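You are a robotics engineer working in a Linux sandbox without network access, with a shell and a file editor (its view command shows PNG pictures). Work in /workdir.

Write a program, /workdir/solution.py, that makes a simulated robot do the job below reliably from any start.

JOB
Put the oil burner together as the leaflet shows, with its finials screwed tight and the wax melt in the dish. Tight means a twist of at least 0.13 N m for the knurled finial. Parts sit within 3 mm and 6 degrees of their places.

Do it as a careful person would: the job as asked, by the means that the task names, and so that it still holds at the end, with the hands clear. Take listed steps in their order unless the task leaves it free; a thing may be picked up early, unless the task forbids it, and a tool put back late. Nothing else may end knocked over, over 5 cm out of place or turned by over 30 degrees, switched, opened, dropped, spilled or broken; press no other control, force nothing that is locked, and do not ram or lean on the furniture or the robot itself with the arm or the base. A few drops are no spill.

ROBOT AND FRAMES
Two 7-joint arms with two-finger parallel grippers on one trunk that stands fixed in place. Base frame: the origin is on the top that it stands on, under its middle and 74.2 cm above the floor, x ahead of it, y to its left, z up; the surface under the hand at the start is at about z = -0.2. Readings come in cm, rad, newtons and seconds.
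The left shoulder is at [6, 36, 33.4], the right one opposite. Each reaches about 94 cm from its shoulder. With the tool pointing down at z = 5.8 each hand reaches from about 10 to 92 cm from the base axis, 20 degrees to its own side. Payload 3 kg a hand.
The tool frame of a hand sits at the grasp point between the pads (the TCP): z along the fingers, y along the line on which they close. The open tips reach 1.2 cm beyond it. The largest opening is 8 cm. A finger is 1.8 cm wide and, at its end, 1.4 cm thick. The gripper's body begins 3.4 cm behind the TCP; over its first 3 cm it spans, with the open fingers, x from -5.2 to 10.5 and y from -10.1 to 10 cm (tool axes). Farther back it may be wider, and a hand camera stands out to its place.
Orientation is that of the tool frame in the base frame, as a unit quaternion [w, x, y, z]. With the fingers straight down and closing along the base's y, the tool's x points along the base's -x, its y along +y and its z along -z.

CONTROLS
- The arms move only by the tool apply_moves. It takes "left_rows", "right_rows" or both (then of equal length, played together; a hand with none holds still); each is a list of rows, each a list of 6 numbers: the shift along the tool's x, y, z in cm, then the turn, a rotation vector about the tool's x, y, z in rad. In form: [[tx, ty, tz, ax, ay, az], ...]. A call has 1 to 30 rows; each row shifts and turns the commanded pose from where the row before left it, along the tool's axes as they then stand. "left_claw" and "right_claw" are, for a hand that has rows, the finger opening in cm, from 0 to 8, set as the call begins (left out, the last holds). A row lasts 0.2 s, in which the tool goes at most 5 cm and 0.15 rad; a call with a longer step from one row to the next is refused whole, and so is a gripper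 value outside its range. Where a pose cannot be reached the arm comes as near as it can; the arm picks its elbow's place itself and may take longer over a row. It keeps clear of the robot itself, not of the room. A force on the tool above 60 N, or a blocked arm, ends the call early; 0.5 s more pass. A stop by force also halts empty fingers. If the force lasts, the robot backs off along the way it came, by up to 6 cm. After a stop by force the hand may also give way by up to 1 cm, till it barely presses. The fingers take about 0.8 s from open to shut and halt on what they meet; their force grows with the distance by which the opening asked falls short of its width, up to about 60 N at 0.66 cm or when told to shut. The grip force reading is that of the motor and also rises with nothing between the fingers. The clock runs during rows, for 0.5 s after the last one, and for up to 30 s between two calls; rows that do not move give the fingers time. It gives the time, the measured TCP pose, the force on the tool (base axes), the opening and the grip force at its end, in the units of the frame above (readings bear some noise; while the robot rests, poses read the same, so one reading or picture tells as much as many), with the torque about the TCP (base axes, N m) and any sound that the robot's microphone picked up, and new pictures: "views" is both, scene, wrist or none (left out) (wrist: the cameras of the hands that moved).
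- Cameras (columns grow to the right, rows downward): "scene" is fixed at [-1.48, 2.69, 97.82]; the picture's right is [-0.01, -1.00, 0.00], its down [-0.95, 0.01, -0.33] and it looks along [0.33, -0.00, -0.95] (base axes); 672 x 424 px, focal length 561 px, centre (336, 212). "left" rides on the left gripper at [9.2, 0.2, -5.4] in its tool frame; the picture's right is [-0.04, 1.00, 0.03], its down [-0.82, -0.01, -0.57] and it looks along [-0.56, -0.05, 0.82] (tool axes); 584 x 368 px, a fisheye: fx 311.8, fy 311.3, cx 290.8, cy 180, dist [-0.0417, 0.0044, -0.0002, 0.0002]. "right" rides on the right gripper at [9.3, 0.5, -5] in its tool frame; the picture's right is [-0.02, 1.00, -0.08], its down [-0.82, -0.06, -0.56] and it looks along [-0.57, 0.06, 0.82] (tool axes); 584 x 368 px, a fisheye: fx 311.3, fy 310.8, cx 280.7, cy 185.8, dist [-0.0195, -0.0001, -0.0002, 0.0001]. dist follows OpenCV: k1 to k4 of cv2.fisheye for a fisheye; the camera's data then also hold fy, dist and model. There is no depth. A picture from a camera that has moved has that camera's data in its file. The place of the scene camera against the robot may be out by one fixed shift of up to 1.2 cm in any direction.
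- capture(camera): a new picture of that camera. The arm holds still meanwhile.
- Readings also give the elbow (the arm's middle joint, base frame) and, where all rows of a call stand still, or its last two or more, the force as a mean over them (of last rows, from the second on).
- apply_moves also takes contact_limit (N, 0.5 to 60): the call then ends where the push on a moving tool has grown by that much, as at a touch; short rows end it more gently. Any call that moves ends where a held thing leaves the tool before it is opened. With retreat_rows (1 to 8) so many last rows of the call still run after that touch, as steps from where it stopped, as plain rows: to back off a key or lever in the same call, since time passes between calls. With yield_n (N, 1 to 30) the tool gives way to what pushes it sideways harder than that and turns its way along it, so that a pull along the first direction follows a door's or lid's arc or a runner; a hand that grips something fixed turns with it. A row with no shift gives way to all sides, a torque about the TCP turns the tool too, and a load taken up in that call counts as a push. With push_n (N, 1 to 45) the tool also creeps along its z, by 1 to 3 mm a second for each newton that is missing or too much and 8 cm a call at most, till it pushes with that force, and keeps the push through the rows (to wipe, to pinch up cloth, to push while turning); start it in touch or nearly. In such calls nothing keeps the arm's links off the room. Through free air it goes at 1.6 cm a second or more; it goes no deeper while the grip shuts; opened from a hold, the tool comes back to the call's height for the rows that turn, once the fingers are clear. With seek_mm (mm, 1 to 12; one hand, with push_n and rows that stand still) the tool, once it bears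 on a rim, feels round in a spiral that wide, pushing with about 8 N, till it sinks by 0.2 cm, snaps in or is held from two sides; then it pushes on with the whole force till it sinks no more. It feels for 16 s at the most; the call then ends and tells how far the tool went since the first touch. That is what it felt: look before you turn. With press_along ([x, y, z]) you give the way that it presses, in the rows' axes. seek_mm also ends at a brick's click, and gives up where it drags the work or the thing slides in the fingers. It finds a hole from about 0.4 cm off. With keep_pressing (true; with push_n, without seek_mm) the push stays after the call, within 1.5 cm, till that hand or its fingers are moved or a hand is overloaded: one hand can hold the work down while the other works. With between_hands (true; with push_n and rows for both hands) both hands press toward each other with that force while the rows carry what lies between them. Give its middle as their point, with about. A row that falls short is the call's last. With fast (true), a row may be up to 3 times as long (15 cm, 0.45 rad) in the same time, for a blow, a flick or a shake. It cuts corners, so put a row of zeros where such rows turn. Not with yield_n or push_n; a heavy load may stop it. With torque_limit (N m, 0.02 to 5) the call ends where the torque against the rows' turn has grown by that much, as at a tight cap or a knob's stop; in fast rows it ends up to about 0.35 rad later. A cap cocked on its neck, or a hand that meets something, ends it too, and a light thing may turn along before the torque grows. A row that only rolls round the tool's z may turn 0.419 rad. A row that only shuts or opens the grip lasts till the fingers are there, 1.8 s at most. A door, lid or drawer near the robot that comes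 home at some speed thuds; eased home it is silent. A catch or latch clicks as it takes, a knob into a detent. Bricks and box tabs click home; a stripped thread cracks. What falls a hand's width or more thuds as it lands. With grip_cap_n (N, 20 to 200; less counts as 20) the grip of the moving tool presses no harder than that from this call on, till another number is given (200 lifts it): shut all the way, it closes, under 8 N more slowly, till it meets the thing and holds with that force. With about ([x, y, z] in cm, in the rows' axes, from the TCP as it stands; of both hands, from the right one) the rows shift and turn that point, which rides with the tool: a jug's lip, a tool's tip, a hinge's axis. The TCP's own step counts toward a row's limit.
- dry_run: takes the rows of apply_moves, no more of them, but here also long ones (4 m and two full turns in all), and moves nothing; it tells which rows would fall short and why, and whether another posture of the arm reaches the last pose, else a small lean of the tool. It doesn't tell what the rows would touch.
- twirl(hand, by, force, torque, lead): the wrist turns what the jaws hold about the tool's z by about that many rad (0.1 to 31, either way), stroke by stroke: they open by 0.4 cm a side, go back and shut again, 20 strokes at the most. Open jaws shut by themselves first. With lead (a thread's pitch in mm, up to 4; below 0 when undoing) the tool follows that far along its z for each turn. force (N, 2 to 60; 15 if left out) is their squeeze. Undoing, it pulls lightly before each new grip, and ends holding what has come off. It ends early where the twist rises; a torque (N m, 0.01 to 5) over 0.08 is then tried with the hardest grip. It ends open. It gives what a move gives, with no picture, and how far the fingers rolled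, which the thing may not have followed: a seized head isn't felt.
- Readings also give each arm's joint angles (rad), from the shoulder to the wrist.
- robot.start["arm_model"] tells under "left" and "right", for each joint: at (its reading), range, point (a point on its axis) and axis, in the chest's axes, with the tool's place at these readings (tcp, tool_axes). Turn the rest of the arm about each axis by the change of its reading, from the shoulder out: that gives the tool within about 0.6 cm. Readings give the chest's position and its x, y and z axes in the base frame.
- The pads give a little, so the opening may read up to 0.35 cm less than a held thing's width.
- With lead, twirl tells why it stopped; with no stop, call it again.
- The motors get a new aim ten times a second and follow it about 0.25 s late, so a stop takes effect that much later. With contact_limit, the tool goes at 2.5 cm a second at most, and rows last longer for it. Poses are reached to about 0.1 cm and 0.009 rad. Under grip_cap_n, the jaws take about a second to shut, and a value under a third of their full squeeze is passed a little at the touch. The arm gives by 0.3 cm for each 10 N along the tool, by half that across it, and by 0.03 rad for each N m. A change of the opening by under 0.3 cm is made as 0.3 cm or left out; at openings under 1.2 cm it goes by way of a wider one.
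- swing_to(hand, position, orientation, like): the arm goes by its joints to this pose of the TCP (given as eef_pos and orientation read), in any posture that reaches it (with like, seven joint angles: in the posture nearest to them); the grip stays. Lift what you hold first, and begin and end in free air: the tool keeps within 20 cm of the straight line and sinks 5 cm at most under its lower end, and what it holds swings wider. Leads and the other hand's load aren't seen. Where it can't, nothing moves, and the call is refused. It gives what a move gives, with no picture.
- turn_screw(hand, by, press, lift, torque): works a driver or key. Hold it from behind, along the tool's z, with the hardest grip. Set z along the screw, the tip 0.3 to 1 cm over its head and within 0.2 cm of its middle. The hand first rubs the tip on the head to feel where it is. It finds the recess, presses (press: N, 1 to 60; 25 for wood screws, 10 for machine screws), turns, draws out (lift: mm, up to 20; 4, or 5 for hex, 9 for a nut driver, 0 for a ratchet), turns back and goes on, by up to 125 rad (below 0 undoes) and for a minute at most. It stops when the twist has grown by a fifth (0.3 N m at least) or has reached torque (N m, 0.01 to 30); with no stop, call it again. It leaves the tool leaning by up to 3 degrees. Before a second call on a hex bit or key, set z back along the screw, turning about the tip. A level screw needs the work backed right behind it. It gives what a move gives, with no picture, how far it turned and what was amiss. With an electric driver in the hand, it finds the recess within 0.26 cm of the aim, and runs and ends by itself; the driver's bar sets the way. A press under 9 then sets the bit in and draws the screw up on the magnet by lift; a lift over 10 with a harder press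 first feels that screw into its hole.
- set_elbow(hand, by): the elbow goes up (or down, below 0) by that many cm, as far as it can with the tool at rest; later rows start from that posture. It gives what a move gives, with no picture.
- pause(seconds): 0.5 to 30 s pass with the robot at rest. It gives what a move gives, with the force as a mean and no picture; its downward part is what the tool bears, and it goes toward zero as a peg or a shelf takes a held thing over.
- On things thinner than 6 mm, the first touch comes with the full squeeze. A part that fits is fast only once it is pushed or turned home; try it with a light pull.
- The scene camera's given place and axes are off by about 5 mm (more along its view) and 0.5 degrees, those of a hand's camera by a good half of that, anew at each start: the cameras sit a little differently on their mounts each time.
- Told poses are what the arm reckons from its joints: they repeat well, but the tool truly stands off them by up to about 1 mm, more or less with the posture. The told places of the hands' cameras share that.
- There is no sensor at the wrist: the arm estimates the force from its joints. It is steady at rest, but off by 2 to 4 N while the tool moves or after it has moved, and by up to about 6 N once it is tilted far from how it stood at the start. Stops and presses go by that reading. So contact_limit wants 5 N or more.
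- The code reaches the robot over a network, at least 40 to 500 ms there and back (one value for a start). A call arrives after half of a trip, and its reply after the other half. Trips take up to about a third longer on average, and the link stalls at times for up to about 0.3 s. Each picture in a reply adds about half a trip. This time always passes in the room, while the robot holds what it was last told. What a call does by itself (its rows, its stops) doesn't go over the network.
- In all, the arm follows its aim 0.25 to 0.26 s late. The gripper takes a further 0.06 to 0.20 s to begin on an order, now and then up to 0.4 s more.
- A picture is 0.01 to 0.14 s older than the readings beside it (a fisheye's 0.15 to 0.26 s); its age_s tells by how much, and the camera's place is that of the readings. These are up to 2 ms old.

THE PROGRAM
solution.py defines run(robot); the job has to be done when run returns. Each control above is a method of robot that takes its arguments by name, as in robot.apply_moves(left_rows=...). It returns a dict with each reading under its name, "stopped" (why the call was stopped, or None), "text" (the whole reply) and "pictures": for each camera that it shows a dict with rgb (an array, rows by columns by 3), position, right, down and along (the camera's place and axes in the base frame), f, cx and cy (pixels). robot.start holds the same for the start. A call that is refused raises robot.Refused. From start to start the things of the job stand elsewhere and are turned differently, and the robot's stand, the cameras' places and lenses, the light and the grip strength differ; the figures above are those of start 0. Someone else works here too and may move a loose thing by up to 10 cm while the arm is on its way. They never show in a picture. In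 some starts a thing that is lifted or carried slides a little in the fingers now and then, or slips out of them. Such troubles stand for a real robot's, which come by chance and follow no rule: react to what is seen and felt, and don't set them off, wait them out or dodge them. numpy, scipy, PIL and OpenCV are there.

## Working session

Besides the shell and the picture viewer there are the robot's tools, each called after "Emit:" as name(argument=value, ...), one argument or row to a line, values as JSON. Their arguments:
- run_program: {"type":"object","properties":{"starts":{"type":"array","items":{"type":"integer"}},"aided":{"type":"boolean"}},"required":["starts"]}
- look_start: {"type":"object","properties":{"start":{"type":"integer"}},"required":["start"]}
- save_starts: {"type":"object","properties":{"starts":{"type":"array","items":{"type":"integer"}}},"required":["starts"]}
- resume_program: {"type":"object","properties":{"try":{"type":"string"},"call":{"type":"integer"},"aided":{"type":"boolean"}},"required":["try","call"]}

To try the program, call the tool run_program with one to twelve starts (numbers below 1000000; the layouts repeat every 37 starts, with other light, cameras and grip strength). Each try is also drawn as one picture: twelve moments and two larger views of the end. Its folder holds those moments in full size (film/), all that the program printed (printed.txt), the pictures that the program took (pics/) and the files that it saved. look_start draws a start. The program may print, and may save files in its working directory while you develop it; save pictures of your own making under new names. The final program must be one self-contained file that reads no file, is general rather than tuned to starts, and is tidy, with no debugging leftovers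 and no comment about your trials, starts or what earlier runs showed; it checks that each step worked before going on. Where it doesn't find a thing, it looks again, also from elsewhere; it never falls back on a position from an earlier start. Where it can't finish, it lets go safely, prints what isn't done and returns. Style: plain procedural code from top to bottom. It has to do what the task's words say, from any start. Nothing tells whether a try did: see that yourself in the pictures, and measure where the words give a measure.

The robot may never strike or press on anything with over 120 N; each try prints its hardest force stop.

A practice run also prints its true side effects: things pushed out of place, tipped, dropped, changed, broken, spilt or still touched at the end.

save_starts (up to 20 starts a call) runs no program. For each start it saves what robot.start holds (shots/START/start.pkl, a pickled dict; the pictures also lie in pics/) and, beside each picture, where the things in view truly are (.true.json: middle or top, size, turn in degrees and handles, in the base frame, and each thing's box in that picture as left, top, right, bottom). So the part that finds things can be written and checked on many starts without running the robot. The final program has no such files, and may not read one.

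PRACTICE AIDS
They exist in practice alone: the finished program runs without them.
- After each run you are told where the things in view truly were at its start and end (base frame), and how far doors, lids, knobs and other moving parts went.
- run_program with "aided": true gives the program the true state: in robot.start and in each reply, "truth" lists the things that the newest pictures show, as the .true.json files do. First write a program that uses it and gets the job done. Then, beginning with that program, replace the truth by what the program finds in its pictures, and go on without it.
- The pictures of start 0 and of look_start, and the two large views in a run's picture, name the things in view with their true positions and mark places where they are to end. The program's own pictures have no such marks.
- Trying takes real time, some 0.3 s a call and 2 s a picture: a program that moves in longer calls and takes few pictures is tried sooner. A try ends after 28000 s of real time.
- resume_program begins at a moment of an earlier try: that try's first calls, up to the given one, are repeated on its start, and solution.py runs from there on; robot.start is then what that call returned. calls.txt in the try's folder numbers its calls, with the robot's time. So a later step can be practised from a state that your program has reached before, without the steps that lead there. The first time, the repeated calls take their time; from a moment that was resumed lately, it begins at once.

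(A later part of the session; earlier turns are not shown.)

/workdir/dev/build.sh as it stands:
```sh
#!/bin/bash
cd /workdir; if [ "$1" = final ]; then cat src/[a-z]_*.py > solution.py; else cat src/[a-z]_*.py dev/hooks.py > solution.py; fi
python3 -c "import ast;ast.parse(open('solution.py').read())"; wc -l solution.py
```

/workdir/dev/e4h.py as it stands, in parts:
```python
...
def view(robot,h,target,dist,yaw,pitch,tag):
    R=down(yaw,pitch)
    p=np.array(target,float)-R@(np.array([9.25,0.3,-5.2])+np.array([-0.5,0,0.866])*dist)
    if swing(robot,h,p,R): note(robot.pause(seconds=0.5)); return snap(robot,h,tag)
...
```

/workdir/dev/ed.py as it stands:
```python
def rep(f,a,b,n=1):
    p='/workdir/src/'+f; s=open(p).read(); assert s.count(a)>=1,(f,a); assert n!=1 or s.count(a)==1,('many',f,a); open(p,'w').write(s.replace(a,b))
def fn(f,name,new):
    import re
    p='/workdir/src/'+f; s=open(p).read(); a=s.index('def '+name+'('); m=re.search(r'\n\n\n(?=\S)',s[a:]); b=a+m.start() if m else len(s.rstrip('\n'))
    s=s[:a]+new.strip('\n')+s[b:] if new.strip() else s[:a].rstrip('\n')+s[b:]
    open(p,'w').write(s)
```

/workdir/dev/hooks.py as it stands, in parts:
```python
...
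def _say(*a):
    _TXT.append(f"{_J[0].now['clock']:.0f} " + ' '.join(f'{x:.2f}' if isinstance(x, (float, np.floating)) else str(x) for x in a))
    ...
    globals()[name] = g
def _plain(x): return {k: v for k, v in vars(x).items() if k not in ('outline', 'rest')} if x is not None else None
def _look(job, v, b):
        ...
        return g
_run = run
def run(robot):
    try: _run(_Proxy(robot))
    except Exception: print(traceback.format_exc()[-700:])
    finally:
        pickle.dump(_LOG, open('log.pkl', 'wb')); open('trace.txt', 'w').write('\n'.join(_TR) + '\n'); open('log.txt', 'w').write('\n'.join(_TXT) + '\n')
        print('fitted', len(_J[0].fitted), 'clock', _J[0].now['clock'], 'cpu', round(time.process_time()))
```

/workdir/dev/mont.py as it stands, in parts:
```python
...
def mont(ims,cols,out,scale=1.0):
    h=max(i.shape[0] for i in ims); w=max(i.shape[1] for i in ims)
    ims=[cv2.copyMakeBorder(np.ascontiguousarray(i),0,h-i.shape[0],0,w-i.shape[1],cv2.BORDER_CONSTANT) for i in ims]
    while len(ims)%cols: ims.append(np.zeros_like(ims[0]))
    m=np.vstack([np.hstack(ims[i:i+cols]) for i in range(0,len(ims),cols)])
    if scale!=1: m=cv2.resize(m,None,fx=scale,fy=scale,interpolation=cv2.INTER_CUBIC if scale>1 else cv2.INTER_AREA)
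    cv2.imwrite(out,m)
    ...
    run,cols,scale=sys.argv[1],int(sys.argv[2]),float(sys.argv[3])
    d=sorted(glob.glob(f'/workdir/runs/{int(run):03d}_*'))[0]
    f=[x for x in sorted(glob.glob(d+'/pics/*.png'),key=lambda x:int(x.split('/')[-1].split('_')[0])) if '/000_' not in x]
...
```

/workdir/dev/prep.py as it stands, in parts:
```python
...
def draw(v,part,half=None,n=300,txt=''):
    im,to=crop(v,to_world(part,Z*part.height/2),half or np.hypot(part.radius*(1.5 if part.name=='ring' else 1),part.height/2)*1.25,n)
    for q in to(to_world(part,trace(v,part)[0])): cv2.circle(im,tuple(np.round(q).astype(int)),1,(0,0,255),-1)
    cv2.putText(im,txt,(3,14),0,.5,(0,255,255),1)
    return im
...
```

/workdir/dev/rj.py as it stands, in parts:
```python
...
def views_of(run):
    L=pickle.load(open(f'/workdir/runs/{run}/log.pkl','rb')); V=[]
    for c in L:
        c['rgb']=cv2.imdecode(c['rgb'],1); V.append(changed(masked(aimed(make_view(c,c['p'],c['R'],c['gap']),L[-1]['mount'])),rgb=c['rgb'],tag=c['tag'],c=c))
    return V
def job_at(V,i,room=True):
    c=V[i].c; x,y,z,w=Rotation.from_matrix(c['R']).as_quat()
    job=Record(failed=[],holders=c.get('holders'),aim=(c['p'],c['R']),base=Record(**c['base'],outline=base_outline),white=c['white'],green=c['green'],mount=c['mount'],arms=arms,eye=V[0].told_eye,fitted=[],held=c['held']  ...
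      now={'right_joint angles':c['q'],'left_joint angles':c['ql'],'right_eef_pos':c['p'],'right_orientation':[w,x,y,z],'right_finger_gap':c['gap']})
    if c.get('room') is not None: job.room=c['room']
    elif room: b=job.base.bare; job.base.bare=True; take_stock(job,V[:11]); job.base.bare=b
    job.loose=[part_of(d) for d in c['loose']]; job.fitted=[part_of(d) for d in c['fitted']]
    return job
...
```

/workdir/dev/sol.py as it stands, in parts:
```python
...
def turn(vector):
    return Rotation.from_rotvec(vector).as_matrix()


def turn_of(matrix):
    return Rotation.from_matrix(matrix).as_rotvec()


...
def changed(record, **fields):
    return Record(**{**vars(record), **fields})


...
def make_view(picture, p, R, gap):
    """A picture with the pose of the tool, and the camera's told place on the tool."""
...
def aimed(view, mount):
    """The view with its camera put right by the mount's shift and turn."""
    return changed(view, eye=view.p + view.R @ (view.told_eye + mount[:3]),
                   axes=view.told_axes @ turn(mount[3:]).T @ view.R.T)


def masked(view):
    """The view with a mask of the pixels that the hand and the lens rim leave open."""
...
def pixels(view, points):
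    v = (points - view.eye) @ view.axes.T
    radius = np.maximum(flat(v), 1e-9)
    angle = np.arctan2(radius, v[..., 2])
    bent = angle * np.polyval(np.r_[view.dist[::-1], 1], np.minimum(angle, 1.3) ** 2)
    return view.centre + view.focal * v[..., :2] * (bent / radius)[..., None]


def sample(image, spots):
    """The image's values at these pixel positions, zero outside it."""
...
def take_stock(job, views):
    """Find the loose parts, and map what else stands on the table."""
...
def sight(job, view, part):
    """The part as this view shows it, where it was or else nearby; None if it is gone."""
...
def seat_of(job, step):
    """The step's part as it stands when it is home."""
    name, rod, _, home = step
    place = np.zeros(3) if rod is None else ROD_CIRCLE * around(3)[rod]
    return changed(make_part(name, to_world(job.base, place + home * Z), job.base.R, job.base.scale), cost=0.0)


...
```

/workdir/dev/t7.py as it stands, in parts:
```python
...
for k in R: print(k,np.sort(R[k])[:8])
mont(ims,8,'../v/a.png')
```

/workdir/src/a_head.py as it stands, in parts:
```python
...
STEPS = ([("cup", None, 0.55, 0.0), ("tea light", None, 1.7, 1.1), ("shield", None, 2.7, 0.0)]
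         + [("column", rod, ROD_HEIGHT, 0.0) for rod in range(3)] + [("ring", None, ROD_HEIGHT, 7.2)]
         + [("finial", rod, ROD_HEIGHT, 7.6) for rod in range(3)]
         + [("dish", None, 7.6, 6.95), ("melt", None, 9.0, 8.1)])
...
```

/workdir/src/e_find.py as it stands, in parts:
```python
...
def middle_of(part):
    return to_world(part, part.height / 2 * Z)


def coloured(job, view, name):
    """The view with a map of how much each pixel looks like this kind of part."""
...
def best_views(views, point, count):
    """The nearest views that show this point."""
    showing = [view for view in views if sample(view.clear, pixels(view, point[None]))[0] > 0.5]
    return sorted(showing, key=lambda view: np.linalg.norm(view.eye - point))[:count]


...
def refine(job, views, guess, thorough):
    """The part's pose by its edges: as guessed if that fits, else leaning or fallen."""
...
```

Emit:
run_program(
  starts=[0,1,4,10,13,16,18,20],
  aided=true,
)

```text
start 0: the program crashed; ended at 947 s after 564 calls; force stops 0; side effects: none; picture: runs/019_start0/film.png
truly, at the start (base frame, cm): candle cup middle [25.7, -12.8, 1.5], turned -102.0 degrees; pink tea light middle [12.2, -11.7, 0.6], turned 45.0 degrees; glass wind shield middle [40.2, 13.8, 3.3], turned 165.0 degrees; brass dish ring middle [36.6, 24.3, 1.8], turned 89.0 degrees; wooden column middle [24.7, 17.7, 4.2], turned -57.0 degrees; wooden column middle [24.5, 23.3, 4.2], turned 152.0 degrees; wooden column middle [25.5, 26.8, 4.2], turned -128.0 degrees; ceramic dish middle [40.9, -31.4, 0.8], turned -69.0 degrees; lavender wax melt middle [27.0, -22.8, 1.5], turned -121.0 degrees; knurled finial middle [47.2, -14.4, 1.2], turned -7.0 degrees; knurled finial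 middle [40.8, -7.5, 1.7], turned -60.0 degrees; knurled finial middle [9.0, -21.7, 0.8], turned 62.0 degrees; oil burner leaflet middle [60.3, 9.4, 13.0], turned -88.0 degrees; clothes peg middle [86.8, -24.9, 11.3], turned 140.0 degrees; clothes peg jaw middle [87.5, -24.3, 11.3], turned to -0.0 degrees (shut 0.0, open 21.0); laundry detergent middle [61.0, -42.7, 14.1], turned 69.0 degrees
truly, at the end (base frame, cm): candle cup middle [29.2, 5.0, 3.0], turned -130.0 degrees; pink tea light middle [29.3, 5.0, 4.0], turned -43.0 degrees; glass wind shield middle [29.2, 5.0, 4.8], turned 156.0 degrees; brass dish ring middle [28.7, 5.7, 9.5], turned 32.0 degrees; wooden column middle [33.7, 5.2, 5.7], turned -32.0 degrees; wooden column middle [26.8, 8.8, 5.7], turned 65.0 degrees; wooden column middle [27.1, 0.9, 5.7], turned -96.0 degrees; ceramic dish middle [29.2, 4.9, 10.0], turned -6.0 degrees; lavender wax melt middle [29.2, 4.8, 10.9], turned -88.0 degrees; knurled finial middle [26.8, 8.7, 10.7], turned 75.0 degrees; knurled finial middle [33.7, 5.1, 10.7], turned 53.0 degrees; knurled finial middle [27.2, 1.0, 10.7], turned -41.0 degrees; marble burner base middle [29.2, 4.9, 5.7], turned -88.0 degrees; green work board middle [32.6, 5.1, 0.9], turned -87.0 degrees; oil burner leaflet middle [60.3, 9.4, 13.0], turned -88.0 degrees; blue t-shirt middle [41.7, 52.6, 2.6], its own corners (two of the hem, then the upper outer ends) [[35.3, 54.1, -0.1], [38.6, 45.5, -0.1], [41.8, 43.0, -0.1], [36.9, 60.6, -0.1]], the middle of its top edge [51.7, 51.0, -0.1], 20% lying open
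truly, parts that move: clothes peg jaw turns from 0 (shut) to 21 (open) degrees: -0 at the start, -0 to -0 on the way, -0 at the end
finial: the fingers missed the finial
Traceback (most recent call last):
  File "solution.py", line 1594, in run
    pickle.dump(_LOG, open('log.pkl', 'wb')); open('trace.txt', 'w').write('\n'.join(_TR) + '\n'); open('log.txt', 'w').write('\n'.join(_TXT) + '\n')
    ~~~~~~~~~~~^^^^^^^^^^^^^^^^^^^^^^^^^^^^^
_pickle.PicklingError: Can't pickle <function round_outline at 0x7fae111747c0>: import of module '<run_path>' failed

start 1: the program crashed; ended at 458 s after 285 calls; force stops 0; side effects: none; picture: runs/019_start1/film.png
truly, at the start (base frame, cm): candle cup middle [8.1, -15.8, -0.1], turned 144.0 degrees; pink tea light middle [23.3, -29.6, 0.7], turned 18.0 degrees; glass wind shield middle [31.9, -28.2, 2.5], turned -143.0 degrees; brass dish ring middle [34.9, 10.4, 1.0], turned 89.0 degrees; wooden column middle [23.2, 4.5, 3.4], turned -124.0 degrees; wooden column middle [23.8, 11.0, 3.4], turned -33.0 degrees; wooden column middle [23.4, 16.3, 3.4], turned -1.0 degrees; ceramic dish middle [17.7, -46.5, 0.0], turned 93.0 degrees; lavender wax melt middle [40.1, -14.5, 0.8], turned 94.0 degrees; knurled finial middle [41.6, -31.2, 0.9], turned -36.0 degrees; knurled finial middle [36.1, -16.8, 0.9], turned -153.0 degrees; knurled finial middle [32.7, -43.2, 0.1], turned 41.0 degrees; sealed water bottle middle [51.9, -51.3, 9.8], turned -22.0 degrees; spray bottle trigger middle [77.4, 39.6, 32.6], turned to -0.0 degrees (shut 0.0, open 20.0); oil burner leaflet middle [57.7, -7.8, 12.3], turned -93.0 degrees; spray bottle middle [80.4, 37.5, 23.6], turned -34.0 degrees
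truly, at the end (base frame, cm): pink tea light middle [27.4, -8.3, 3.2], turned 130.0 degrees; glass wind shield middle [27.3, -8.3, 4.0], turned -162.0 degrees; brass dish ring middle [26.8, -9.1, 8.6], turned 151.0 degrees; wooden column middle [31.8, -8.2, 4.9], turned 128.0 degrees; wooden column middle [25.0, -4.5, 4.9], turned 40.0 degrees; wooden column middle [25.2, -12.2, 4.9], turned 129.0 degrees; ceramic dish middle [17.7, -46.5, 0.0], turned 93.0 degrees; lavender wax melt middle [40.1, -14.8, 0.8], turned 94.0 degrees; knurled finial middle [41.5, -31.5, 0.9], turned -36.0 degrees; knurled finial middle [36.0, -17.1, 0.9], turned -153.0 degrees; knurled finial middle [32.7, -43.2, 0.1], turned 41.0 degrees; marble burner base middle [27.3, -8.3, 4.8], turned -89.0 degrees; green work board middle [30.5, -8.2, 0.1], turned -88.0 degrees; oil burner leaflet middle [57.7, -7.8, 12.3], turned -93.0 degrees
truly, parts that move: spray bottle trigger turns from 0 (shut) to 20 (open) degrees: -0 at the start, -0 to -0 on the way, -0 at the end; clothes peg jaw turns from 0 (shut) to 21 (open) degrees: -0 at the start, -0 to -0 on the way, -0 at the end
ring: there is no room to put the ring down
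ring: there is no room to put the ring down
ring: there is no room to put the ring down
ring: there is no room to put the ring down
ring: there is no room to put the ring down
ring: there is no room to put the ring down
ring: there is no room to put the ring down
ring: there is no room to put the ring down
ring: there is no room to put the ring down
ring: there is no room to put the ring down
ring: there is no room to put the ring down
ring: there is no room to put the ring down
Stopped: the ring could not be fitted. Not done: ring, finial, finial, finial, dish, melt
there is no room to put the ring down
Traceback (most recent call last):
  File "solution.py", line 1594, in run
    pickle.dump(_LOG, open('log.pkl', 'wb')); open('trace.txt', 'w').write('\n'.join(_TR) + '\n'); open('log.txt', 'w').write('\n'.join(_TXT) + '\n')
    ~~~~~~~~~~~^^^^^^^^^^^^^^^^^^^^^^^^^^^^^
_pickle.PicklingError: Can't pickle <function round_outline at 0x7f417b58c7c0>: import of module '<run_path>' failed

start 4: the program crashed; ended at 921 s after 568 calls; force stops 0; side effects: none; picture: runs/019_start4/film.png
truly, at the start (base frame, cm): candle cup middle [20.7, -9.1, 1.7], turned -164.0 degrees; pink tea light middle [14.7, -0.4, 0.8], turned 97.0 degrees; glass wind shield middle [35.5, -29.6, 2.6], turned -141.0 degrees; brass dish ring middle [34.4, 26.5, 2.0], turned -85.0 degrees; wooden column middle [23.1, 21.4, 4.4], turned -137.0 degrees; wooden column middle [25.0, 23.6, 4.4], turned 118.0 degrees; wooden column middle [22.5, 32.1, 4.4], turned 98.0 degrees; ceramic dish middle [19.4, -32.5, 1.0], turned -125.0 degrees; lavender wax melt middle [42.3, 7.2, 1.7], turned 7.0 degrees; knurled finial middle [15.4, -18.7, 1.0], turned -70.0 degrees; knurled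 finial middle [42.7, -7.2, 1.9], turned 113.0 degrees; knurled finial middle [52.2, -13.5, 1.0], turned -171.0 degrees; oil burner leaflet middle [58.5, 12.0, 13.3], turned -85.0 degrees; light bulb middle [61.7, -19.0, 5.2], turned -177.0 degrees; blue t-shirt middle [40.3, 55.0, 2.8], its own corners (two of the hem, then the upper outer ends) [[33.9, 56.5, 0.2], [37.2, 47.9, 0.2], [40.3, 45.3, 0.1], [35.5, 63.0, 0.1]], the middle of its top edge [50.4, 53.4, 0.2], 20% lying open; clothes peg middle [94.6, -11.8, 11.5], turned 121.0 degrees
truly, at the end (base frame, cm): pink tea light middle [27.6, 7.3, 4.2], turned 110.0 degrees; glass wind shield middle [27.7, 7.4, 5.0], turned -168.0 degrees; brass dish ring middle [28.6, 7.5, 9.7], turned -87.0 degrees; wooden column middle [25.3, 11.1, 5.9], turned 135.0 degrees; wooden column middle [32.1, 7.6, 5.9], turned 70.0 degrees; wooden column middle [25.6, 3.4, 5.9], turned 32.0 degrees; ceramic dish middle [27.7, 7.5, 10.2], turned -93.0 degrees; lavender wax melt middle [27.7, 7.5, 11.1], turned 50.0 degrees; knurled finial middle [25.3, 11.1, 10.9], turned -150.0 degrees; knurled finial middle [32.1, 7.5, 10.9], turned 54.0 degrees; knurled finial middle [25.6, 3.4, 10.9], turned -43.0 degrees; marble burner base middle [27.7, 7.4, 5.8], turned -88.0 degrees; green work board middle [31.0, 7.5, 1.1], turned -87.0 degrees; oil burner leaflet middle [58.5, 12.0, 13.3], turned -85.0 degrees; blue t-shirt middle [40.3, 55.0, 2.8], its own corners (two of the hem, then the upper outer ends) [[33.9, 56.5, 0.2], [37.2, 47.9, 0.2], [40.3, 45.3, 0.1], [35.5, 63.0, 0.1]], the middle of its top edge [50.4, 53.4, 0.2], 20% lying open
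truly, parts that move: clothes peg jaw turns from 0 (shut) to 21 (open) degrees: -0 at the start, -0 to -0 on the way, -0 at the end
dish: the arm does not reach the dish this way
Traceback (most recent call last):
  File "solution.py", line 1594, in run
    pickle.dump(_LOG, open('log.pkl', 'wb')); open('trace.txt', 'w').write('\n'.join(_TR) + '\n'); open('log.txt', 'w').write('\n'.join(_TXT) + '\n')
    ~~~~~~~~~~~^^^^^^^^^^^^^^^^^^^^^^^^^^^^^
_pickle.PicklingError: Can't pickle <function round_outline at 0x7fa6fb9747c0>: import of module '<run_path>' failed

start 10: the program crashed; ended at 1134 s after 660 calls; force stops 0; side effects: none; picture: runs/019_start10/film.png
truly, at the start (base frame, cm): candle cup middle [14.9, 6.6, 0.7], turned -163.0 degrees; pink tea light middle [19.5, -18.0, 1.1], turned 157.0 degrees; glass wind shield middle [31.4, -8.7, 2.9], turned 64.0 degrees; brass dish ring middle [33.2, 23.2, 1.4], turned -87.0 degrees; wooden column middle [21.3, 16.8, 3.9], turned 137.0 degrees; wooden column middle [19.3, 23.3, 3.9], turned 164.0 degrees; wooden column middle [19.5, 27.9, 3.9], turned -112.0 degrees; ceramic dish middle [40.8, -28.0, 0.9], turned -176.0 degrees; lavender wax melt middle [24.1, -35.4, 0.2], turned 169.0 degrees; knurled finial middle [38.8, -3.0, 1.3], turned 103.0 degrees; knurled finial middle [41.3, -21.7, 1.3], turned -43.0 degrees; knurled finial middle [39.2, -6.3, 1.3], turned -4.0 degrees; oil burner leaflet middle [55.3, 4.4, 12.6], turned -92.0 degrees; blue t-shirt middle [39.9, 50.6, 2.1], its own corners (two of the hem, then the upper outer ends) [[33.6, 52.3, -0.5], [36.6, 43.6, -0.5], [39.6, 40.9, -0.6], [35.5, 58.8, -0.6]], the middle of its top edge [49.9, 48.6, -0.5], 20% lying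 open; spray bottle trigger middle [62.3, -29.9, 21.9], turned to -0.0 degrees (shut 0.0, open 20.0); green work board middle [28.9, 3.6, 0.5], turned -89.0 degrees
truly, at the end (base frame, cm): candle cup middle [25.3, 3.5, 2.7], turned -177.0 degrees; pink tea light middle [25.3, 3.5, 3.7], turned -63.0 degrees; glass wind shield middle [25.3, 3.5, 4.5], turned 54.0 degrees; brass dish ring middle [26.3, 3.5, 9.4], turned -90.0 degrees; wooden column middle [30.0, 3.6, 5.5], turned 158.0 degrees; wooden column middle [22.9, 7.5, 5.5], turned 154.0 degrees; wooden column middle [23.0, -0.6, 5.5], turned -63.0 degrees; ceramic dish middle [25.3, 3.5, 9.9], turned 165.0 degrees; lavender wax melt middle [25.3, 3.5, 10.8], turned -131.0 degrees; knurled finial middle [23.0, 7.5, 10.6], turned 160.0 degrees; knurled finial middle [29.9, 3.5, 10.6], turned 0.0 degrees; knurled finial middle [23.0, -0.6, 10.6], turned 83.0 degrees; marble burner base middle [25.3, 3.5, 5.4], turned -89.0 degrees; green work board middle [28.8, 3.6, 0.5], turned -90.0 degrees; oil burner leaflet middle [55.3, 4.4, 12.6], turned -92.0 degrees; blue t-shirt middle [39.9, 50.6, 2.1], its own corners (two of the hem, then the upper outer ends) [[33.6, 52.3, -0.5], [36.6, 43.6, -0.5], [39.6, 40.9, -0.6], [35.5, 58.8, -0.6]], the middle of its top edge [49.9, 48.6, -0.5], 20% lying open
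truly, parts that move: spray bottle trigger turns from 0 (shut) to 20 (open) degrees: -0 at the start, -0 to -0 on the way, -0 at the end
dish: the dish does not go home
Traceback (most recent call last):
  File "solution.py", line 1594, in run
    pickle.dump(_LOG, open('log.pkl', 'wb')); open('trace.txt', 'w').write('\n'.join(_TR) + '\n'); open('log.txt', 'w').write('\n'.join(_TXT) + '\n')
    ~~~~~~~~~~~^^^^^^^^^^^^^^^^^^^^^^^^^^^^^
_pickle.PicklingError: Can't pickle <function round_outline at 0x7f31d49e07c0>: import of module '<run_path>' failed

start 13: the program crashed; ended at 1283 s after 605 calls; force stops 0; side effects: none; picture: runs/019_start13/film.png
truly, at the start (base frame, cm): candle cup middle [8.0, -4.4, 0.1], turned -86.0 degrees; pink tea light middle [24.9, -16.2, 0.9], turned 175.0 degrees; glass wind shield middle [42.7, -15.2, 2.8], turned -108.0 degrees; brass dish ring middle [42.6, 23.8, 1.3], turned -87.0 degrees; wooden column middle [29.5, 18.5, 3.8], turned -115.0 degrees; wooden column middle [28.8, 25.1, 3.8], turned -30.0 degrees; wooden column middle [31.9, 31.0, 3.8], turned 93.0 degrees; ceramic dish middle [22.9, -33.0, 0.3], turned -177.0 degrees; lavender wax melt middle [43.8, 0.6, 1.0], turned 165.0 degrees; knurled finial middle [14.0, -19.7, 0.3], turned -65.0 degrees; knurled finial middle [39.2, -29.8, 0.3], turned 139.0 degrees; knurled finial middle [39.6, -19.3, 1.2], turned -156.0 degrees; oil burner leaflet middle [61.7, 4.3, 12.5], turned -94.0 degrees; blue t-shirt middle [52.1, 49.7, 2.0], its own corners (two of the hem, then the upper outer ends) [[46.1, 52.1, -0.6], [47.9, 43.2, -0.6], [50.6, 40.1, -0.7], [48.7, 58.3, -0.7]], the middle of its top edge [61.8, 46.5, -0.6], 20% lying open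; green work board middle [35.5, 4.3, 0.4], turned -96.0 degrees; marble burner base middle [32.0, 4.7, 5.3], turned -96.0 degrees
truly, at the end (base frame, cm): glass wind shield middle [31.8, 4.2, 4.4], turned -85.0 degrees; brass dish ring middle [32.9, 4.1, 9.4], turned -96.0 degrees; wooden column middle [36.5, 3.7, 5.4], turned -121.0 degrees; wooden column middle [30.0, 8.6, 5.4], turned -27.0 degrees; wooden column middle [29.0, 0.4, 5.4], turned 68.0 degrees; ceramic dish middle [31.8, 4.2, 9.9], turned -174.0 degrees; lavender wax melt middle [31.8, 4.2, 10.9], turned 158.0 degrees; knurled finial middle [29.0, 0.5, 10.7], turned -101.0 degrees; knurled finial middle [29.9, 8.5, 10.7], turned 52.0 degrees; knurled finial middle [36.5, 3.7, 10.7], turned -134.0 degrees; marble burner base middle [31.8, 4.2, 5.3], turned -97.0 degrees; green work board middle [35.3, 3.9, 0.4], turned -96.0 degrees; oil burner leaflet middle [61.7, 4.3, 12.5], turned -94.0 degrees; blue t-shirt middle [52.1, 49.7, 2.0], its own corners (two of the hem, then the upper outer ends) [[46.1, 52.1, -0.6], [47.9, 43.2, -0.6], [50.6, 40.1, -0.7], [48.7, 58.3, -0.7]], the middle of its top edge [61.8, 46.5, -0.6], 20% lying open
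truly, parts that move: clothes peg jaw turns from 0 (shut) to 21 (open) degrees: -0 at the start, -0 to -0 on the way, -0 at the end
Traceback (most recent call last):
  File "solution.py", line 1594, in run
    pickle.dump(_LOG, open('log.pkl', 'wb')); open('trace.txt', 'w').write('\n'.join(_TR) + '\n'); open('log.txt', 'w').write('\n'.join(_TXT) + '\n')
    ~~~~~~~~~~~^^^^^^^^^^^^^^^^^^^^^^^^^^^^^
_pickle.PicklingError: Can't pickle <function round_outline at 0x7ff7baddc7c0>: import of module '<run_path>' failed

start 16: the program crashed; ended at 650 s after 339 calls; force stops 0; side effects: none; picture: runs/019_start16/film.png
truly, at the start (base frame, cm): pink tea light middle [26.5, -22.2, 1.6], turned 63.0 degrees; glass wind shield middle [42.2, -21.5, 3.4], turned 44.0 degrees; brass dish ring middle [36.9, 10.1, 1.9], turned 82.0 degrees; wooden column middle [24.2, 4.8, 4.4], turned 72.0 degrees; wooden column middle [25.6, 8.1, 4.4], turned 160.0 degrees; wooden column middle [25.3, 14.2, 4.4], turned 156.0 degrees; ceramic dish middle [49.1, -36.7, 0.9], turned 104.0 degrees; lavender wax melt middle [29.8, -46.1, 0.8], turned -179.0 degrees; knurled finial middle [45.9, -10.1, 0.8], turned 70.0 degrees; knurled finial middle [38.4, -41.4, 0.8], turned 139.0 degrees; knurled finial middle [36.8, -2.4, 1.8], turned -47.0 degrees; oil burner leaflet middle [58.5, -9.6, 13.2], turned -95.0 degrees; spray bottle middle [80.6, 27.5, 24.4], turned -69.0 degrees; clothes peg middle [88.7, -29.4, 11.4], turned 119.0 degrees; clothes peg jaw middle [89.6, -29.0, 11.4], turned to -0.0 degrees (shut 0.0, open 21.0); clothes peg jaw middle [86.2, -38.2, 11.4], turned to -0.0 degrees (shut 0.0, open 21.0)
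truly, at the end (base frame, cm): candle cup middle [27.2, -8.4, 3.2], turned 23.0 degrees; pink tea light middle [27.2, -8.4, 4.2], turned 69.0 degrees; glass wind shield middle [27.2, -8.5, 4.9], turned -89.0 degrees; brass dish ring middle [26.8, -7.6, 9.7], turned 27.0 degrees; wooden column middle [31.7, -8.7, 5.9], turned 46.0 degrees; wooden column middle [25.2, -4.4, 5.9], turned 97.0 degrees; wooden column middle [24.6, -12.2, 5.9], turned -62.0 degrees; ceramic dish middle [49.1, -36.7, 0.9], turned 104.0 degrees; lavender wax melt middle [29.8, -46.1, 0.8], turned -179.0 degrees; knurled finial middle [45.9, -10.1, 0.8], turned 70.0 degrees; knurled finial middle [37.9, -43.2, 0.8], turned 140.0 degrees; knurled finial middle [31.7, -8.7, 10.9], turned -115.0 degrees; cleanser dispenser middle [52.2, -57.4, 8.8], turned -105.0 degrees; wash powder box middle [15.5, -55.2, 8.4], turned 49.0 degrees
truly, parts that move: clothes peg jaw turns from 0 (shut) to 21 (open) degrees: -0 at the start, -0 to -0 on the way, -0 at the end; clothes peg jaw turns from 0 (shut) to 21 (open) degrees: -0 at the start, -0 to -0 on the way, -0 at the end; clothes peg jaw turns from 0 (shut) to 21 (open) degrees: -0 at the start, -0 to -0 on the way, -0 at the end
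tea light: the arm does not reach the tea light this way
finial: there is no room to put the finial down
finial: there is no room to put the finial down
finial: there is no room to put the finial down
finial: there is no room to put the finial down
finial: there is no room to put the finial down
finial: there is no room to put the finial down
finial: there is no room to put the finial down
finial: there is no room to put the finial down
finial: there is no room to put the finial down
finial: there is no room to put the finial down
finial: there is no room to put the finial down
finial: there is no room to put the finial down
Stopped: the finial could not be fitted. Not done: finial, finial, dish, melt
there is no room to put the finial down
Traceback (most recent call last):
  File "solution.py", line 1594, in run
    pickle.dump(_LOG, open('log.pkl', 'wb')); open('trace.txt', 'w').write('\n'.join(_TR) + '\n'); open('log.txt', 'w').write('\n'.join(_TXT) + '\n')
    ~~~~~~~~~~~^^^^^^^^^^^^^^^^^^^^^^^^^^^^^
_pickle.PicklingError: Can't pickle <function round_outline at 0x7f3f0818c7c0>: import of module '<run_path>' failed

start 18: the program crashed; ended at 711 s after 436 calls; force stops 0; side effects: none; picture: runs/019_start18/film.png
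truly, at the start (base frame, cm): candle cup middle [31.6, -21.1, 1.5], turned -94.0 degrees; pink tea light middle [14.5, 13.3, 0.6], turned -163.0 degrees; glass wind shield middle [39.8, -11.2, 3.3], turned -41.0 degrees; brass dish ring middle [36.3, 23.8, 1.8], turned 89.0 degrees; wooden column middle [24.4, 17.1, 4.2], turned -65.0 degrees; wooden column middle [25.7, 21.4, 4.2], turned -135.0 degrees; wooden column middle [23.5, 29.3, 4.2], turned -52.0 degrees; ceramic dish middle [20.7, -21.7, 1.6], turned 67.0 degrees; lavender wax melt middle [43.6, -16.6, 1.5], turned -22.0 degrees; knurled finial middle [27.7, -34.4, 0.8], turned 50.0 degrees; knurled finial middle [46.4, -2.3, 0.7], turned -94.0 degrees; knurled finial middle [18.4, -34.3, 0.8], turned -30.0 degrees; oil burner leaflet middle [58.2, 5.6, 13.1], turned -85.0 degrees; spray bottle middle [80.6, 49.5, 24.3], turned -30.0 degrees; wrapped toilet roll middle [51.5, -37.6, 4.8], turned -162.0 degrees; blue t-shirt middle [41.8, 51.8, 2.6], its own corners (two of the hem, then the upper outer ends) [[35.4, 53.4, 0.0], [38.6, 44.8, 0.0], [41.7, 42.2, -0.1], [37.1, 59.9, -0.1]], the middle of its top edge [51.8, 50.1, 0.0], 20% lying open
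truly, at the end (base frame, cm): candle cup middle [28.7, 4.4, 3.0], turned -112.0 degrees; pink tea light middle [28.7, 4.4, 4.0], turned 138.0 degrees; glass wind shield middle [28.6, 4.4, 4.8], turned -69.0 degrees; brass dish ring middle [28.2, 3.6, 9.5], turned 152.0 degrees; wooden column middle [26.3, 8.2, 5.7], turned -112.0 degrees; wooden column middle [26.5, 0.5, 5.7], turned -16.0 degrees; ceramic dish middle [20.7, -21.7, 1.6], turned 67.0 degrees; lavender wax melt middle [43.6, -16.7, 1.5], turned -22.0 degrees; knurled finial middle [33.1, 4.5, 10.7], turned -2.0 degrees; knurled finial middle [46.4, -2.3, 0.7], turned -94.0 degrees; knurled finial middle [18.4, -34.3, 0.8], turned -30.0 degrees; sealed shampoo bottle middle [32.8, -46.8, 7.6], turned 150.0 degrees; wrapped toilet roll middle [51.5, -37.6, 4.8], turned -162.0 degrees; marble burner base middle [28.6, 4.4, 5.6], turned -88.0 degrees; green work board middle [31.9, 4.5, 0.9], turned -88.0 degrees; blue t-shirt middle [41.8, 51.8, 2.6], its own corners (two of the hem, then the upper outer ends) [[35.4, 53.4, 0.0], [38.6, 44.8, 0.0], [41.7, 42.2, -0.1], [37.1, 59.9, -0.1]], the middle of its top edge [51.8, 50.1, 0.0], 20% lying open
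truly, parts that move: clothes peg jaw turns from 0 (shut) to 21 (open) degrees: -0 at the start, -0 to -0 on the way, -0 at the end
finial: the arm does not reach the finial this way
finial: the arm does not reach the finial this way
finial: there is no grasp of the finial
finial: the arm does not reach the finial this way
finial: the arm does not reach the finial this way
finial: the arm does not reach the finial this way
finial: the arm does not reach the finial this way
finial: the arm does not reach the finial this way
finial: the arm does not reach the finial this way
finial: the arm does not reach the finial this way
finial: the arm does not reach the finial this way
finial: the arm does not reach the finial this way
Stopped: the finial could not be fitted. Not done: finial, finial, dish, melt
Traceback (most recent call last):
  File "solution.py", line 1594, in run
    pickle.dump(_LOG, open('log.pkl', 'wb')); open('trace.txt', 'w').write('\n'.join(_TR) + '\n'); open('log.txt', 'w').write('\n'.join(_TXT) + '\n')
    ~~~~~~~~~~~^^^^^^^^^^^^^^^^^^^^^^^^^^^^^
_pickle.PicklingError: Can't pickle <function round_outline at 0x7fa8aeda07c0>: import of module '<run_path>' failed

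start 20: the program crashed; ended at 420 s after 280 calls; force stops 0; side effects: none; picture: runs/019_start20/film.png
truly, at the start (base frame, cm): candle cup middle [32.5, -0.8, 0.9], turned 105.0 degrees; pink tea light middle [15.5, -1.9, 0.0], turned 169.0 degrees; glass wind shield middle [54.2, -11.4, 1.8], turned 14.0 degrees; brass dish ring middle [36.4, 28.9, 1.2], turned -92.0 degrees; wooden column middle [24.6, 23.1, 3.5], turned -11.0 degrees; wooden column middle [21.9, 26.4, 3.5], turned -47.0 degrees; wooden column middle [24.1, 31.4, 3.5], turned -85.0 degrees; ceramic dish middle [46.7, -25.2, 0.2], turned -168.0 degrees; lavender wax melt middle [40.7, 12.6, 0.9], turned 45.0 degrees; knurled finial middle [22.7, -24.9, 0.2], turned -58.0 degrees; knurled finial middle [39.0, -3.9, 1.1], turned 139.0 degrees; knurled finial middle [30.3, -25.9, 0.2], turned 55.0 degrees; blue t-shirt middle [40.4, 57.3, 2.0], its own corners (two of the hem, then the upper outer ends) [[34.0, 58.6, -0.6], [37.6, 50.1, -0.6], [40.8, 47.7, -0.7], [35.3, 65.2, -0.7]], the middle of its top edge [50.5, 56.1, -0.6], 20% lying open; oil burner leaflet middle [60.0, 15.9, 12.5], turned -88.0 degrees; laundry detergent middle [64.8, -36.3, 13.5], turned 150.0 degrees; clothes peg middle [89.5, -5.9, 10.7], turned 150.0 degrees
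truly, at the end (base frame, cm): candle cup middle [29.8, 9.3, 2.4], turned 140.0 degrees; pink tea light middle [29.9, 9.3, 3.4], turned 144.0 degrees; glass wind shield middle [29.8, 9.3, 4.1], turned 89.0 degrees; brass dish ring middle [36.4, 28.9, 1.2], turned -92.0 degrees; wooden column middle [26.1, 23.4, 0.7], turned 26.0 degrees; wooden column middle [27.2, 12.9, 5.0], turned -53.0 degrees; wooden column middle [34.2, 9.6, 5.0], turned -159.0 degrees; ceramic dish middle [46.7, -25.2, 0.2], turned -168.0 degrees; lavender wax melt middle [40.7, 12.6, 0.9], turned 45.0 degrees; knurled finial middle [22.7, -24.9, 0.2], turned -58.0 degrees; knurled finial middle [39.0, -3.9, 1.1], turned 139.0 degrees; knurled finial middle [30.3, -25.9, 0.2], turned 55.0 degrees; marble burner base middle [29.7, 9.3, 4.9], turned -85.0 degrees; green work board middle [33.0, 9.6, 0.3], turned -85.0 degrees; oil burner leaflet middle [60.0, 15.9, 12.5], turned -88.0 degrees; blue t-shirt middle [40.4, 57.3, 2.0], its own corners (two of the hem, then the upper outer ends) [[34.0, 58.6, -0.6], [37.6, 50.1, -0.6], [40.8, 47.7, -0.7], [35.3, 65.2, -0.7]], the middle of its top edge [50.5, 56.1, -0.6], 20% lying open
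truly, parts that move: clothes peg jaw turns from 0 (shut) to 21 (open) degrees: -0 at the start, -0 to -0 on the way, -0 at the end
column: the column slipped out of the fingers
column: the column does not go home
 File "solution.py", line 332, in fit_edges
    offset, weight = np.hstack([nearest_edges(view, spots, normals, reach)
                     ~~~~~~~~~^^^^^^^^^^^^^^^^^^^^^^^^^^^^^^^^^^^^^^^^^^^^
                                for view, (_, spots, normals) in zip(views, traces)])
                                ^^^^^^^^^^^^^^^^^^^^^^^^^^^^^^^^^^^^^^^^^^^^^^^^^^^^^
    return _nx.concatenate(arrs, 1, dtype=dtype, casting=casting)
           ~~~~~~~~~~~~~~~^^^^^^^^^^^^^^^^^^^^^^^^^^^^^^^^^^^^^^^
ValueError: need at least one array to concatenate

Traceback (most recent call last):
  File "solution.py", line 1594, in run
    pickle.dump(_LOG, open('log.pkl', 'wb')); open('trace.txt', 'w').write('\n'.join(_TR) + '\n'); open('log.txt', 'w').write('\n'.join(_TXT) + '\n')
    ~~~~~~~~~~~^^^^^^^^^^^^^^^^^^^^^^^^^^^^^
_pickle.PicklingError: Can't pickle <function round_outline at 0x7faf3c1dc7c0>: import of module '<run_path>' failed
```

```bash
cd /workdir/dev; python3 - <<'E'
s=open('hooks.py').read()
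s=s.replace("k not in ('outline', 'rest')","k not in ('outline', 'rest', 'seen')")
s=s.replace("pickle.dump(_LOG, open('log.pkl', 'wb')); open('trace.txt'","open('trace.txt'")
s+="        pickle.dump(_LOG, open('log.pkl', 'wb'))\n"
s=s.replace("except Exception: print(traceback.format_exc()[-700:])","except Exception: _say(traceback.format_exc()); _print('EXC', traceback.format_exc()[-150:])")
s=s.replace("        print('fitted'","        _print('fitted'")
s=s.replace("_run = run","_print, _SAID = print, set()\ndef print(t):\n    if str(t) not in _SAID: _print(t)\n    _SAID.add(str(t))\n_run = run")
open('hooks.py','w').write(s)
E
cd ..; head -5 runs/019_start20/calls.txt | cut -c1-300; ls runs/019_start20/pics | tail -42 | grep png | tr '\n' ' '; cat runs/019_start20/pics/$(ls runs/019_start20/pics | grep 'right.json' | tail -1) | tr -d ' \n' | cut -c1-600
```

```text
1 3.1 s apply_moves
2 6.3 s swing_to
3 7.6 s apply_moves
4 9.0 s apply_moves
5 9.8 s apply_moves
217_right.png 225_right.png 228_right.png 231_right.png 235_right.png 239_right.png 242_right.png 252_right.png 261_right.png 265_right.png 272_right.png 283_right.png 292_right.png 296_right.png 299_right.png 302_right.png 305_right.png 309_right.png 312_right.png 316_right.png 320_right.png {"position":[28.17,15.3,15.2],"right":[-0.9827,-0.1854,0.0097],"down":[-0.1427,0.788,0.599],"along":[-0.1187,0.5871,-0.8007],"f":311.3,"cx":303.4,"cy":188.9,"fy":310.8,"dist":[-0.0107,0.0034,0.0015,0.0],"model":"fisheye","age_s":0.203}
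```

```bash
cd /workdir; sed -i "s#d=sorted(glob.glob(f'/workdir/runs/{int(run):03d}_\*'))\[0\]#d=sorted(glob.glob(f'/workdir/runs/{run}'))[0]#" dev/mont.py; python3 dev/mont.py 019_start20 4 0.62 231 235 239 242 252 261 292 296 299 305 312 320; cat runs/019_start20/calls.txt | awk 'NR>190' | tr '\n' ' ' | sed 's/ s apply_moves//g' | cut -c1-900
```

```text
191 290.6 192 291.4 193 291.5 s dry_run 194 293.9 195 294.7 196 294.8 s dry_run 197 297.2 198 298.0 199 298.2 s dry_run 200 302.4 201 303.1 202 304.5 s dry_run 203 306.7 204 307.7 205 308.5 206 308.9 s dry_run 207 309.6 208 310.4 209 310.8 s dry_run 210 312.9 211 315.5 212 317.1 213 318.5 214 319.6 215 319.8 s dry_run 216 322.1 217 322.9 218 324.4 219 326.6 220 331.9 221 334.0 222 335.5 223 336.7 224 338.3 225 339.1 226 339.3 s dry_run 227 341.1 228 342.3 229 343.0 230 343.3 s dry_run 231 343.4 s dry_run 232 343.5 s dry_run 233 343.6 s dry_run 234 343.6 s dry_run 235 348.6 236 349.4 237 349.7 s dry_run 238 352.1 239 352.9 240 355.6 241 357.2 242 358.4 243 359.5 244 359.6 s dry_run 245 361.0 246 361.8 247 363.2 248 365.6 249 371.3 250 373.7 251 375.1 252 376.3 253 377.9 254 378.7 255 378.8 s dry_run 256 382.0 257 383.4 258 384.1 259 384.3 s dry_run 260 386.2 261 387.0 262 387.1 s dry_run 
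```

View /workdir/v/a.png

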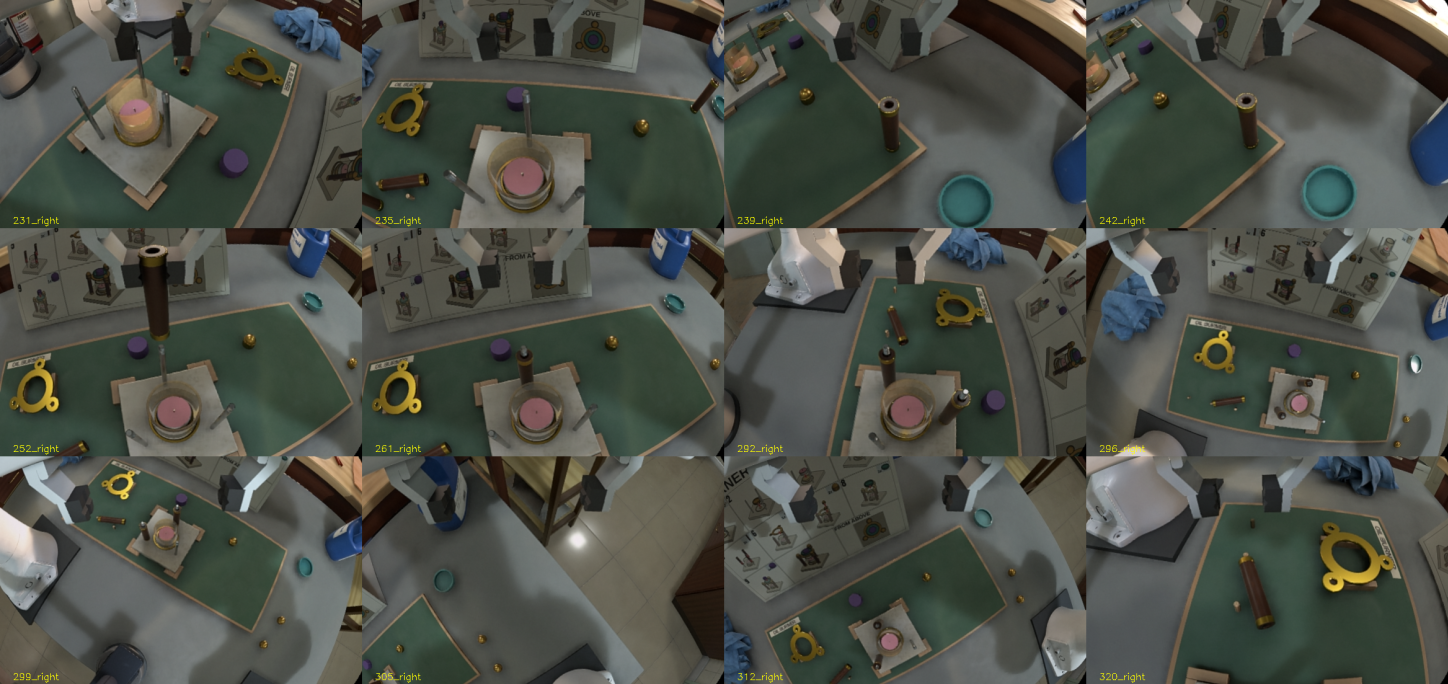

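```bash
cd /workdir; python3 - <<'E'
import sys,glob,cv2; sys.path.insert(0,'dev')
from mont import mont
ims=[]
for r,idx in (('019_start1',(-3,-2,-1)),('019_start16',(-3,-2,-1)),('019_start18',(-4,-2,-1))):
    f=sorted(glob.glob(f'runs/{r}/pics/*right.png'))
    for i in idx:
        im=cv2.imread(f[i])[::-1,::-1].copy(); cv2.putText(im,r+f[i][-14:-10],(20,360),0,.5,(0,255,255)); ims.append(im)
mont(ims,3,'v/a.png',.8)
E
tail -22 runs/019_start1/calls.txt | tr '\n' ' ' | sed 's/ s apply_moves//g'
```

```text
264 428.8 265 430.4 266 431.1 267 432.9 268 433.7 269 434.5 270 435.4 271 436.2 272 437.0 273 437.8 274 438.6 275 439.5 276 440.3 277 441.1 278 441.9 279 448.5 280 450.7 281 451.9 282 453.4 283 454.6 284 455.8 285 457.8 
```

View /workdir/v/a.png

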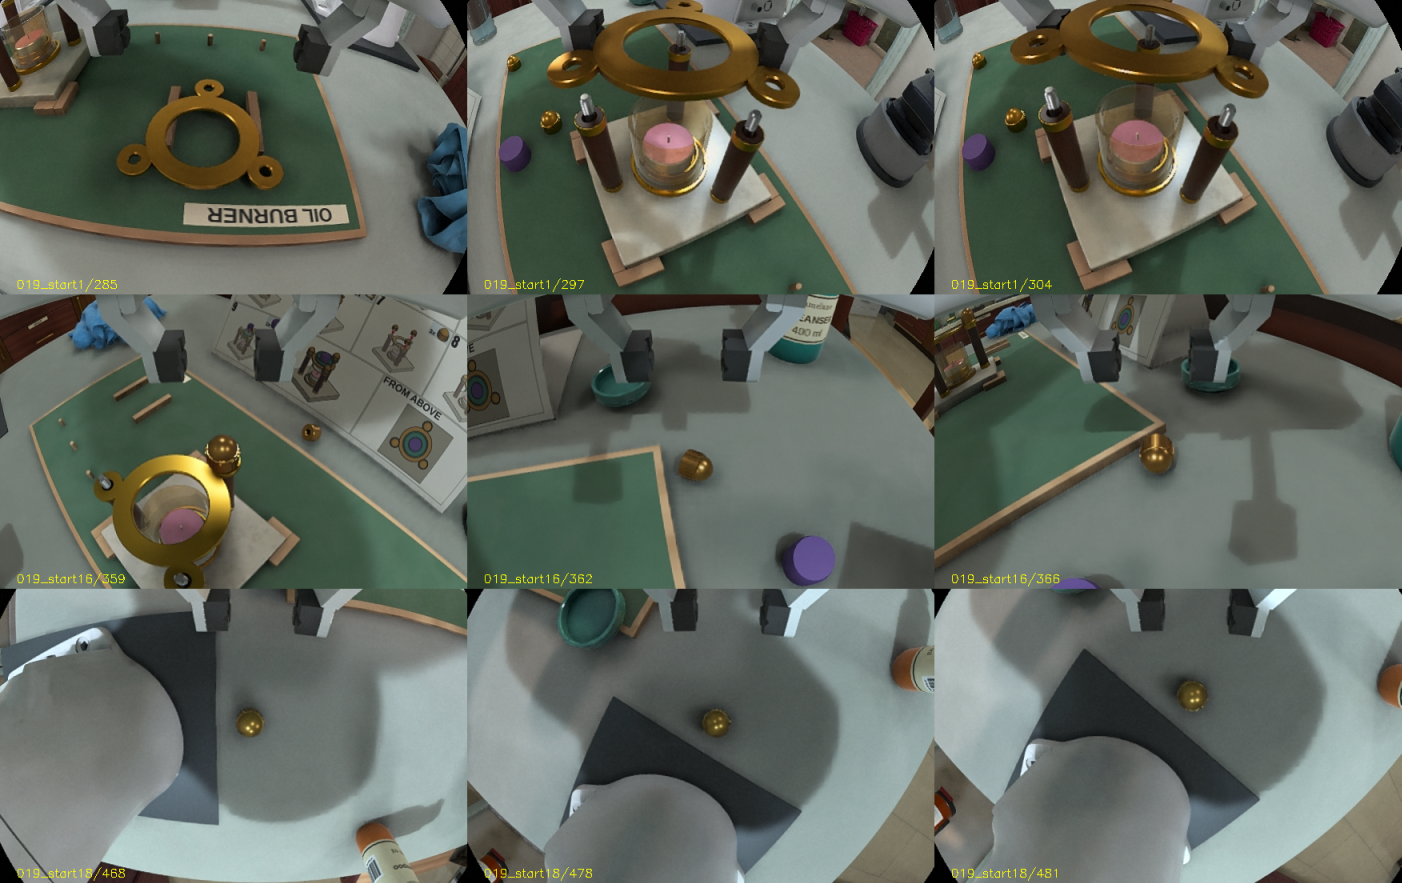

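```bash
cd /workdir/dev; cat > x.py <<'E'
from ed import *
rep('e_find.py','''    """The nearest views that show this point."""
    showing = [view for view in views if sample(view.clear, pixels(view, point[None]))[0] > 0.5]
''','''    """The nearest views that show this point, if any do."""
    showing = [view for view in views if sample(view.clear, pixels(view, point[None]))[0] > 0.5] or views
''')
E
python3 x.py; cat >> rj.py <<'E'
import json
def pic_view(run,n,V0,gap):
    f=f'/workdir/runs/{run}/pics/{n:03d}_right'; c=json.load(open(f+'.json')); c['rgb']=cv2.imread(f+'.png')[...,::-1].copy()
    A=np.array([c['right'],c['down'],c['along']]); R=turn(turn_of(A.T@V0[0].told_axes)); p=np.array(c['position'])-R@V0[0].told_eye
    return changed(masked(aimed(make_view(c,p,R,gap),V0[-1].c['mount'])),rgb=c['rgb'])
E
cat > x.py <<'E'
from rj import *
V0=views_of('015_start20'); job=job_at(V0,12); job.loose=[]; job.fitted=[seat_of(job,s) for s in STEPS[:5]]; job.base.bare=False; job.holders=np.zeros((0,3))
S=[pic_view('019_start20',n,V0,8) for n in (296,299,302,305,309,312)]
take_stock(job,S)
for p in job.loose: print(p.name,middle_of(p),p.R[:,2],round(p.colour,2),round(p.edges,2))
c=[p for p in job.loose if p.name=='column'][0]; ims=[]
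for n in (316,320):
    v=coloured(job,pic_view('019_start20',n,V0,2.7),'column'); s=sight(job,v,c); print(n,s and (middle_of(s),s.R[:,2],s.colour,s.edges)); ims.append(draw(v,s or c)); ims.append(draw(changed(v,rgb=np.dstack([v.colour*255]*3).astype(np.uint8)),s or c))
    rest = changed(s.rest, p=s.rest.p + (middle_of(s) - middle_of(s.rest)) * [1, 1, 0]); c=refine(job,[v],rest,True); print(middle_of(c),c.R[:,2],c.colour,c.edges)
mont(ims,4,'../v/a.png')
E
python3 x.py
```

```text
ring [35.43 28.88  1.31] [0. 0. 1.] 0.92 0.87
dish [ 46.71 -25.27   0.2 ] [0. 0. 1.] 0.96 0.69
melt [40.76 12.6   0.9 ] [0. 0. 1.] 0.96 0.82
finial [ 22.73 -24.98   0.25] [0. 0. 1.] 0.95 0.75
finial [ 30.26 -25.88   0.25] [0. 0. 1.] 0.95 0.68
finial [38.98 -4.01  1.08] [0. 0. 1.] 0.95 0.61
column [25.81 23.92  0.78] [ 0.46 -0.89  0.  ] 0.78 0.58
316 (array([25.8 , 23.91,  0.78]), array([ 0.45, -0.89,  0.  ]), np.float64(0.6816206307246767), np.float64(0.6710128946254357))
[25.79 23.91  0.78] [ 0.45 -0.89  0.  ] 0.7269335354075712 0.6776652080615838
320 (array([25.53, 14.89,  3.6 ]), array([ 0.02, -0.06,  1.  ]), np.float64(0.34635689854621887), np.float64(0.7154473568292784))
[25.53 14.89  3.61] [ 0.02 -0.06  1.  ] 0.34589889645576477 0.7144143018226725
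```

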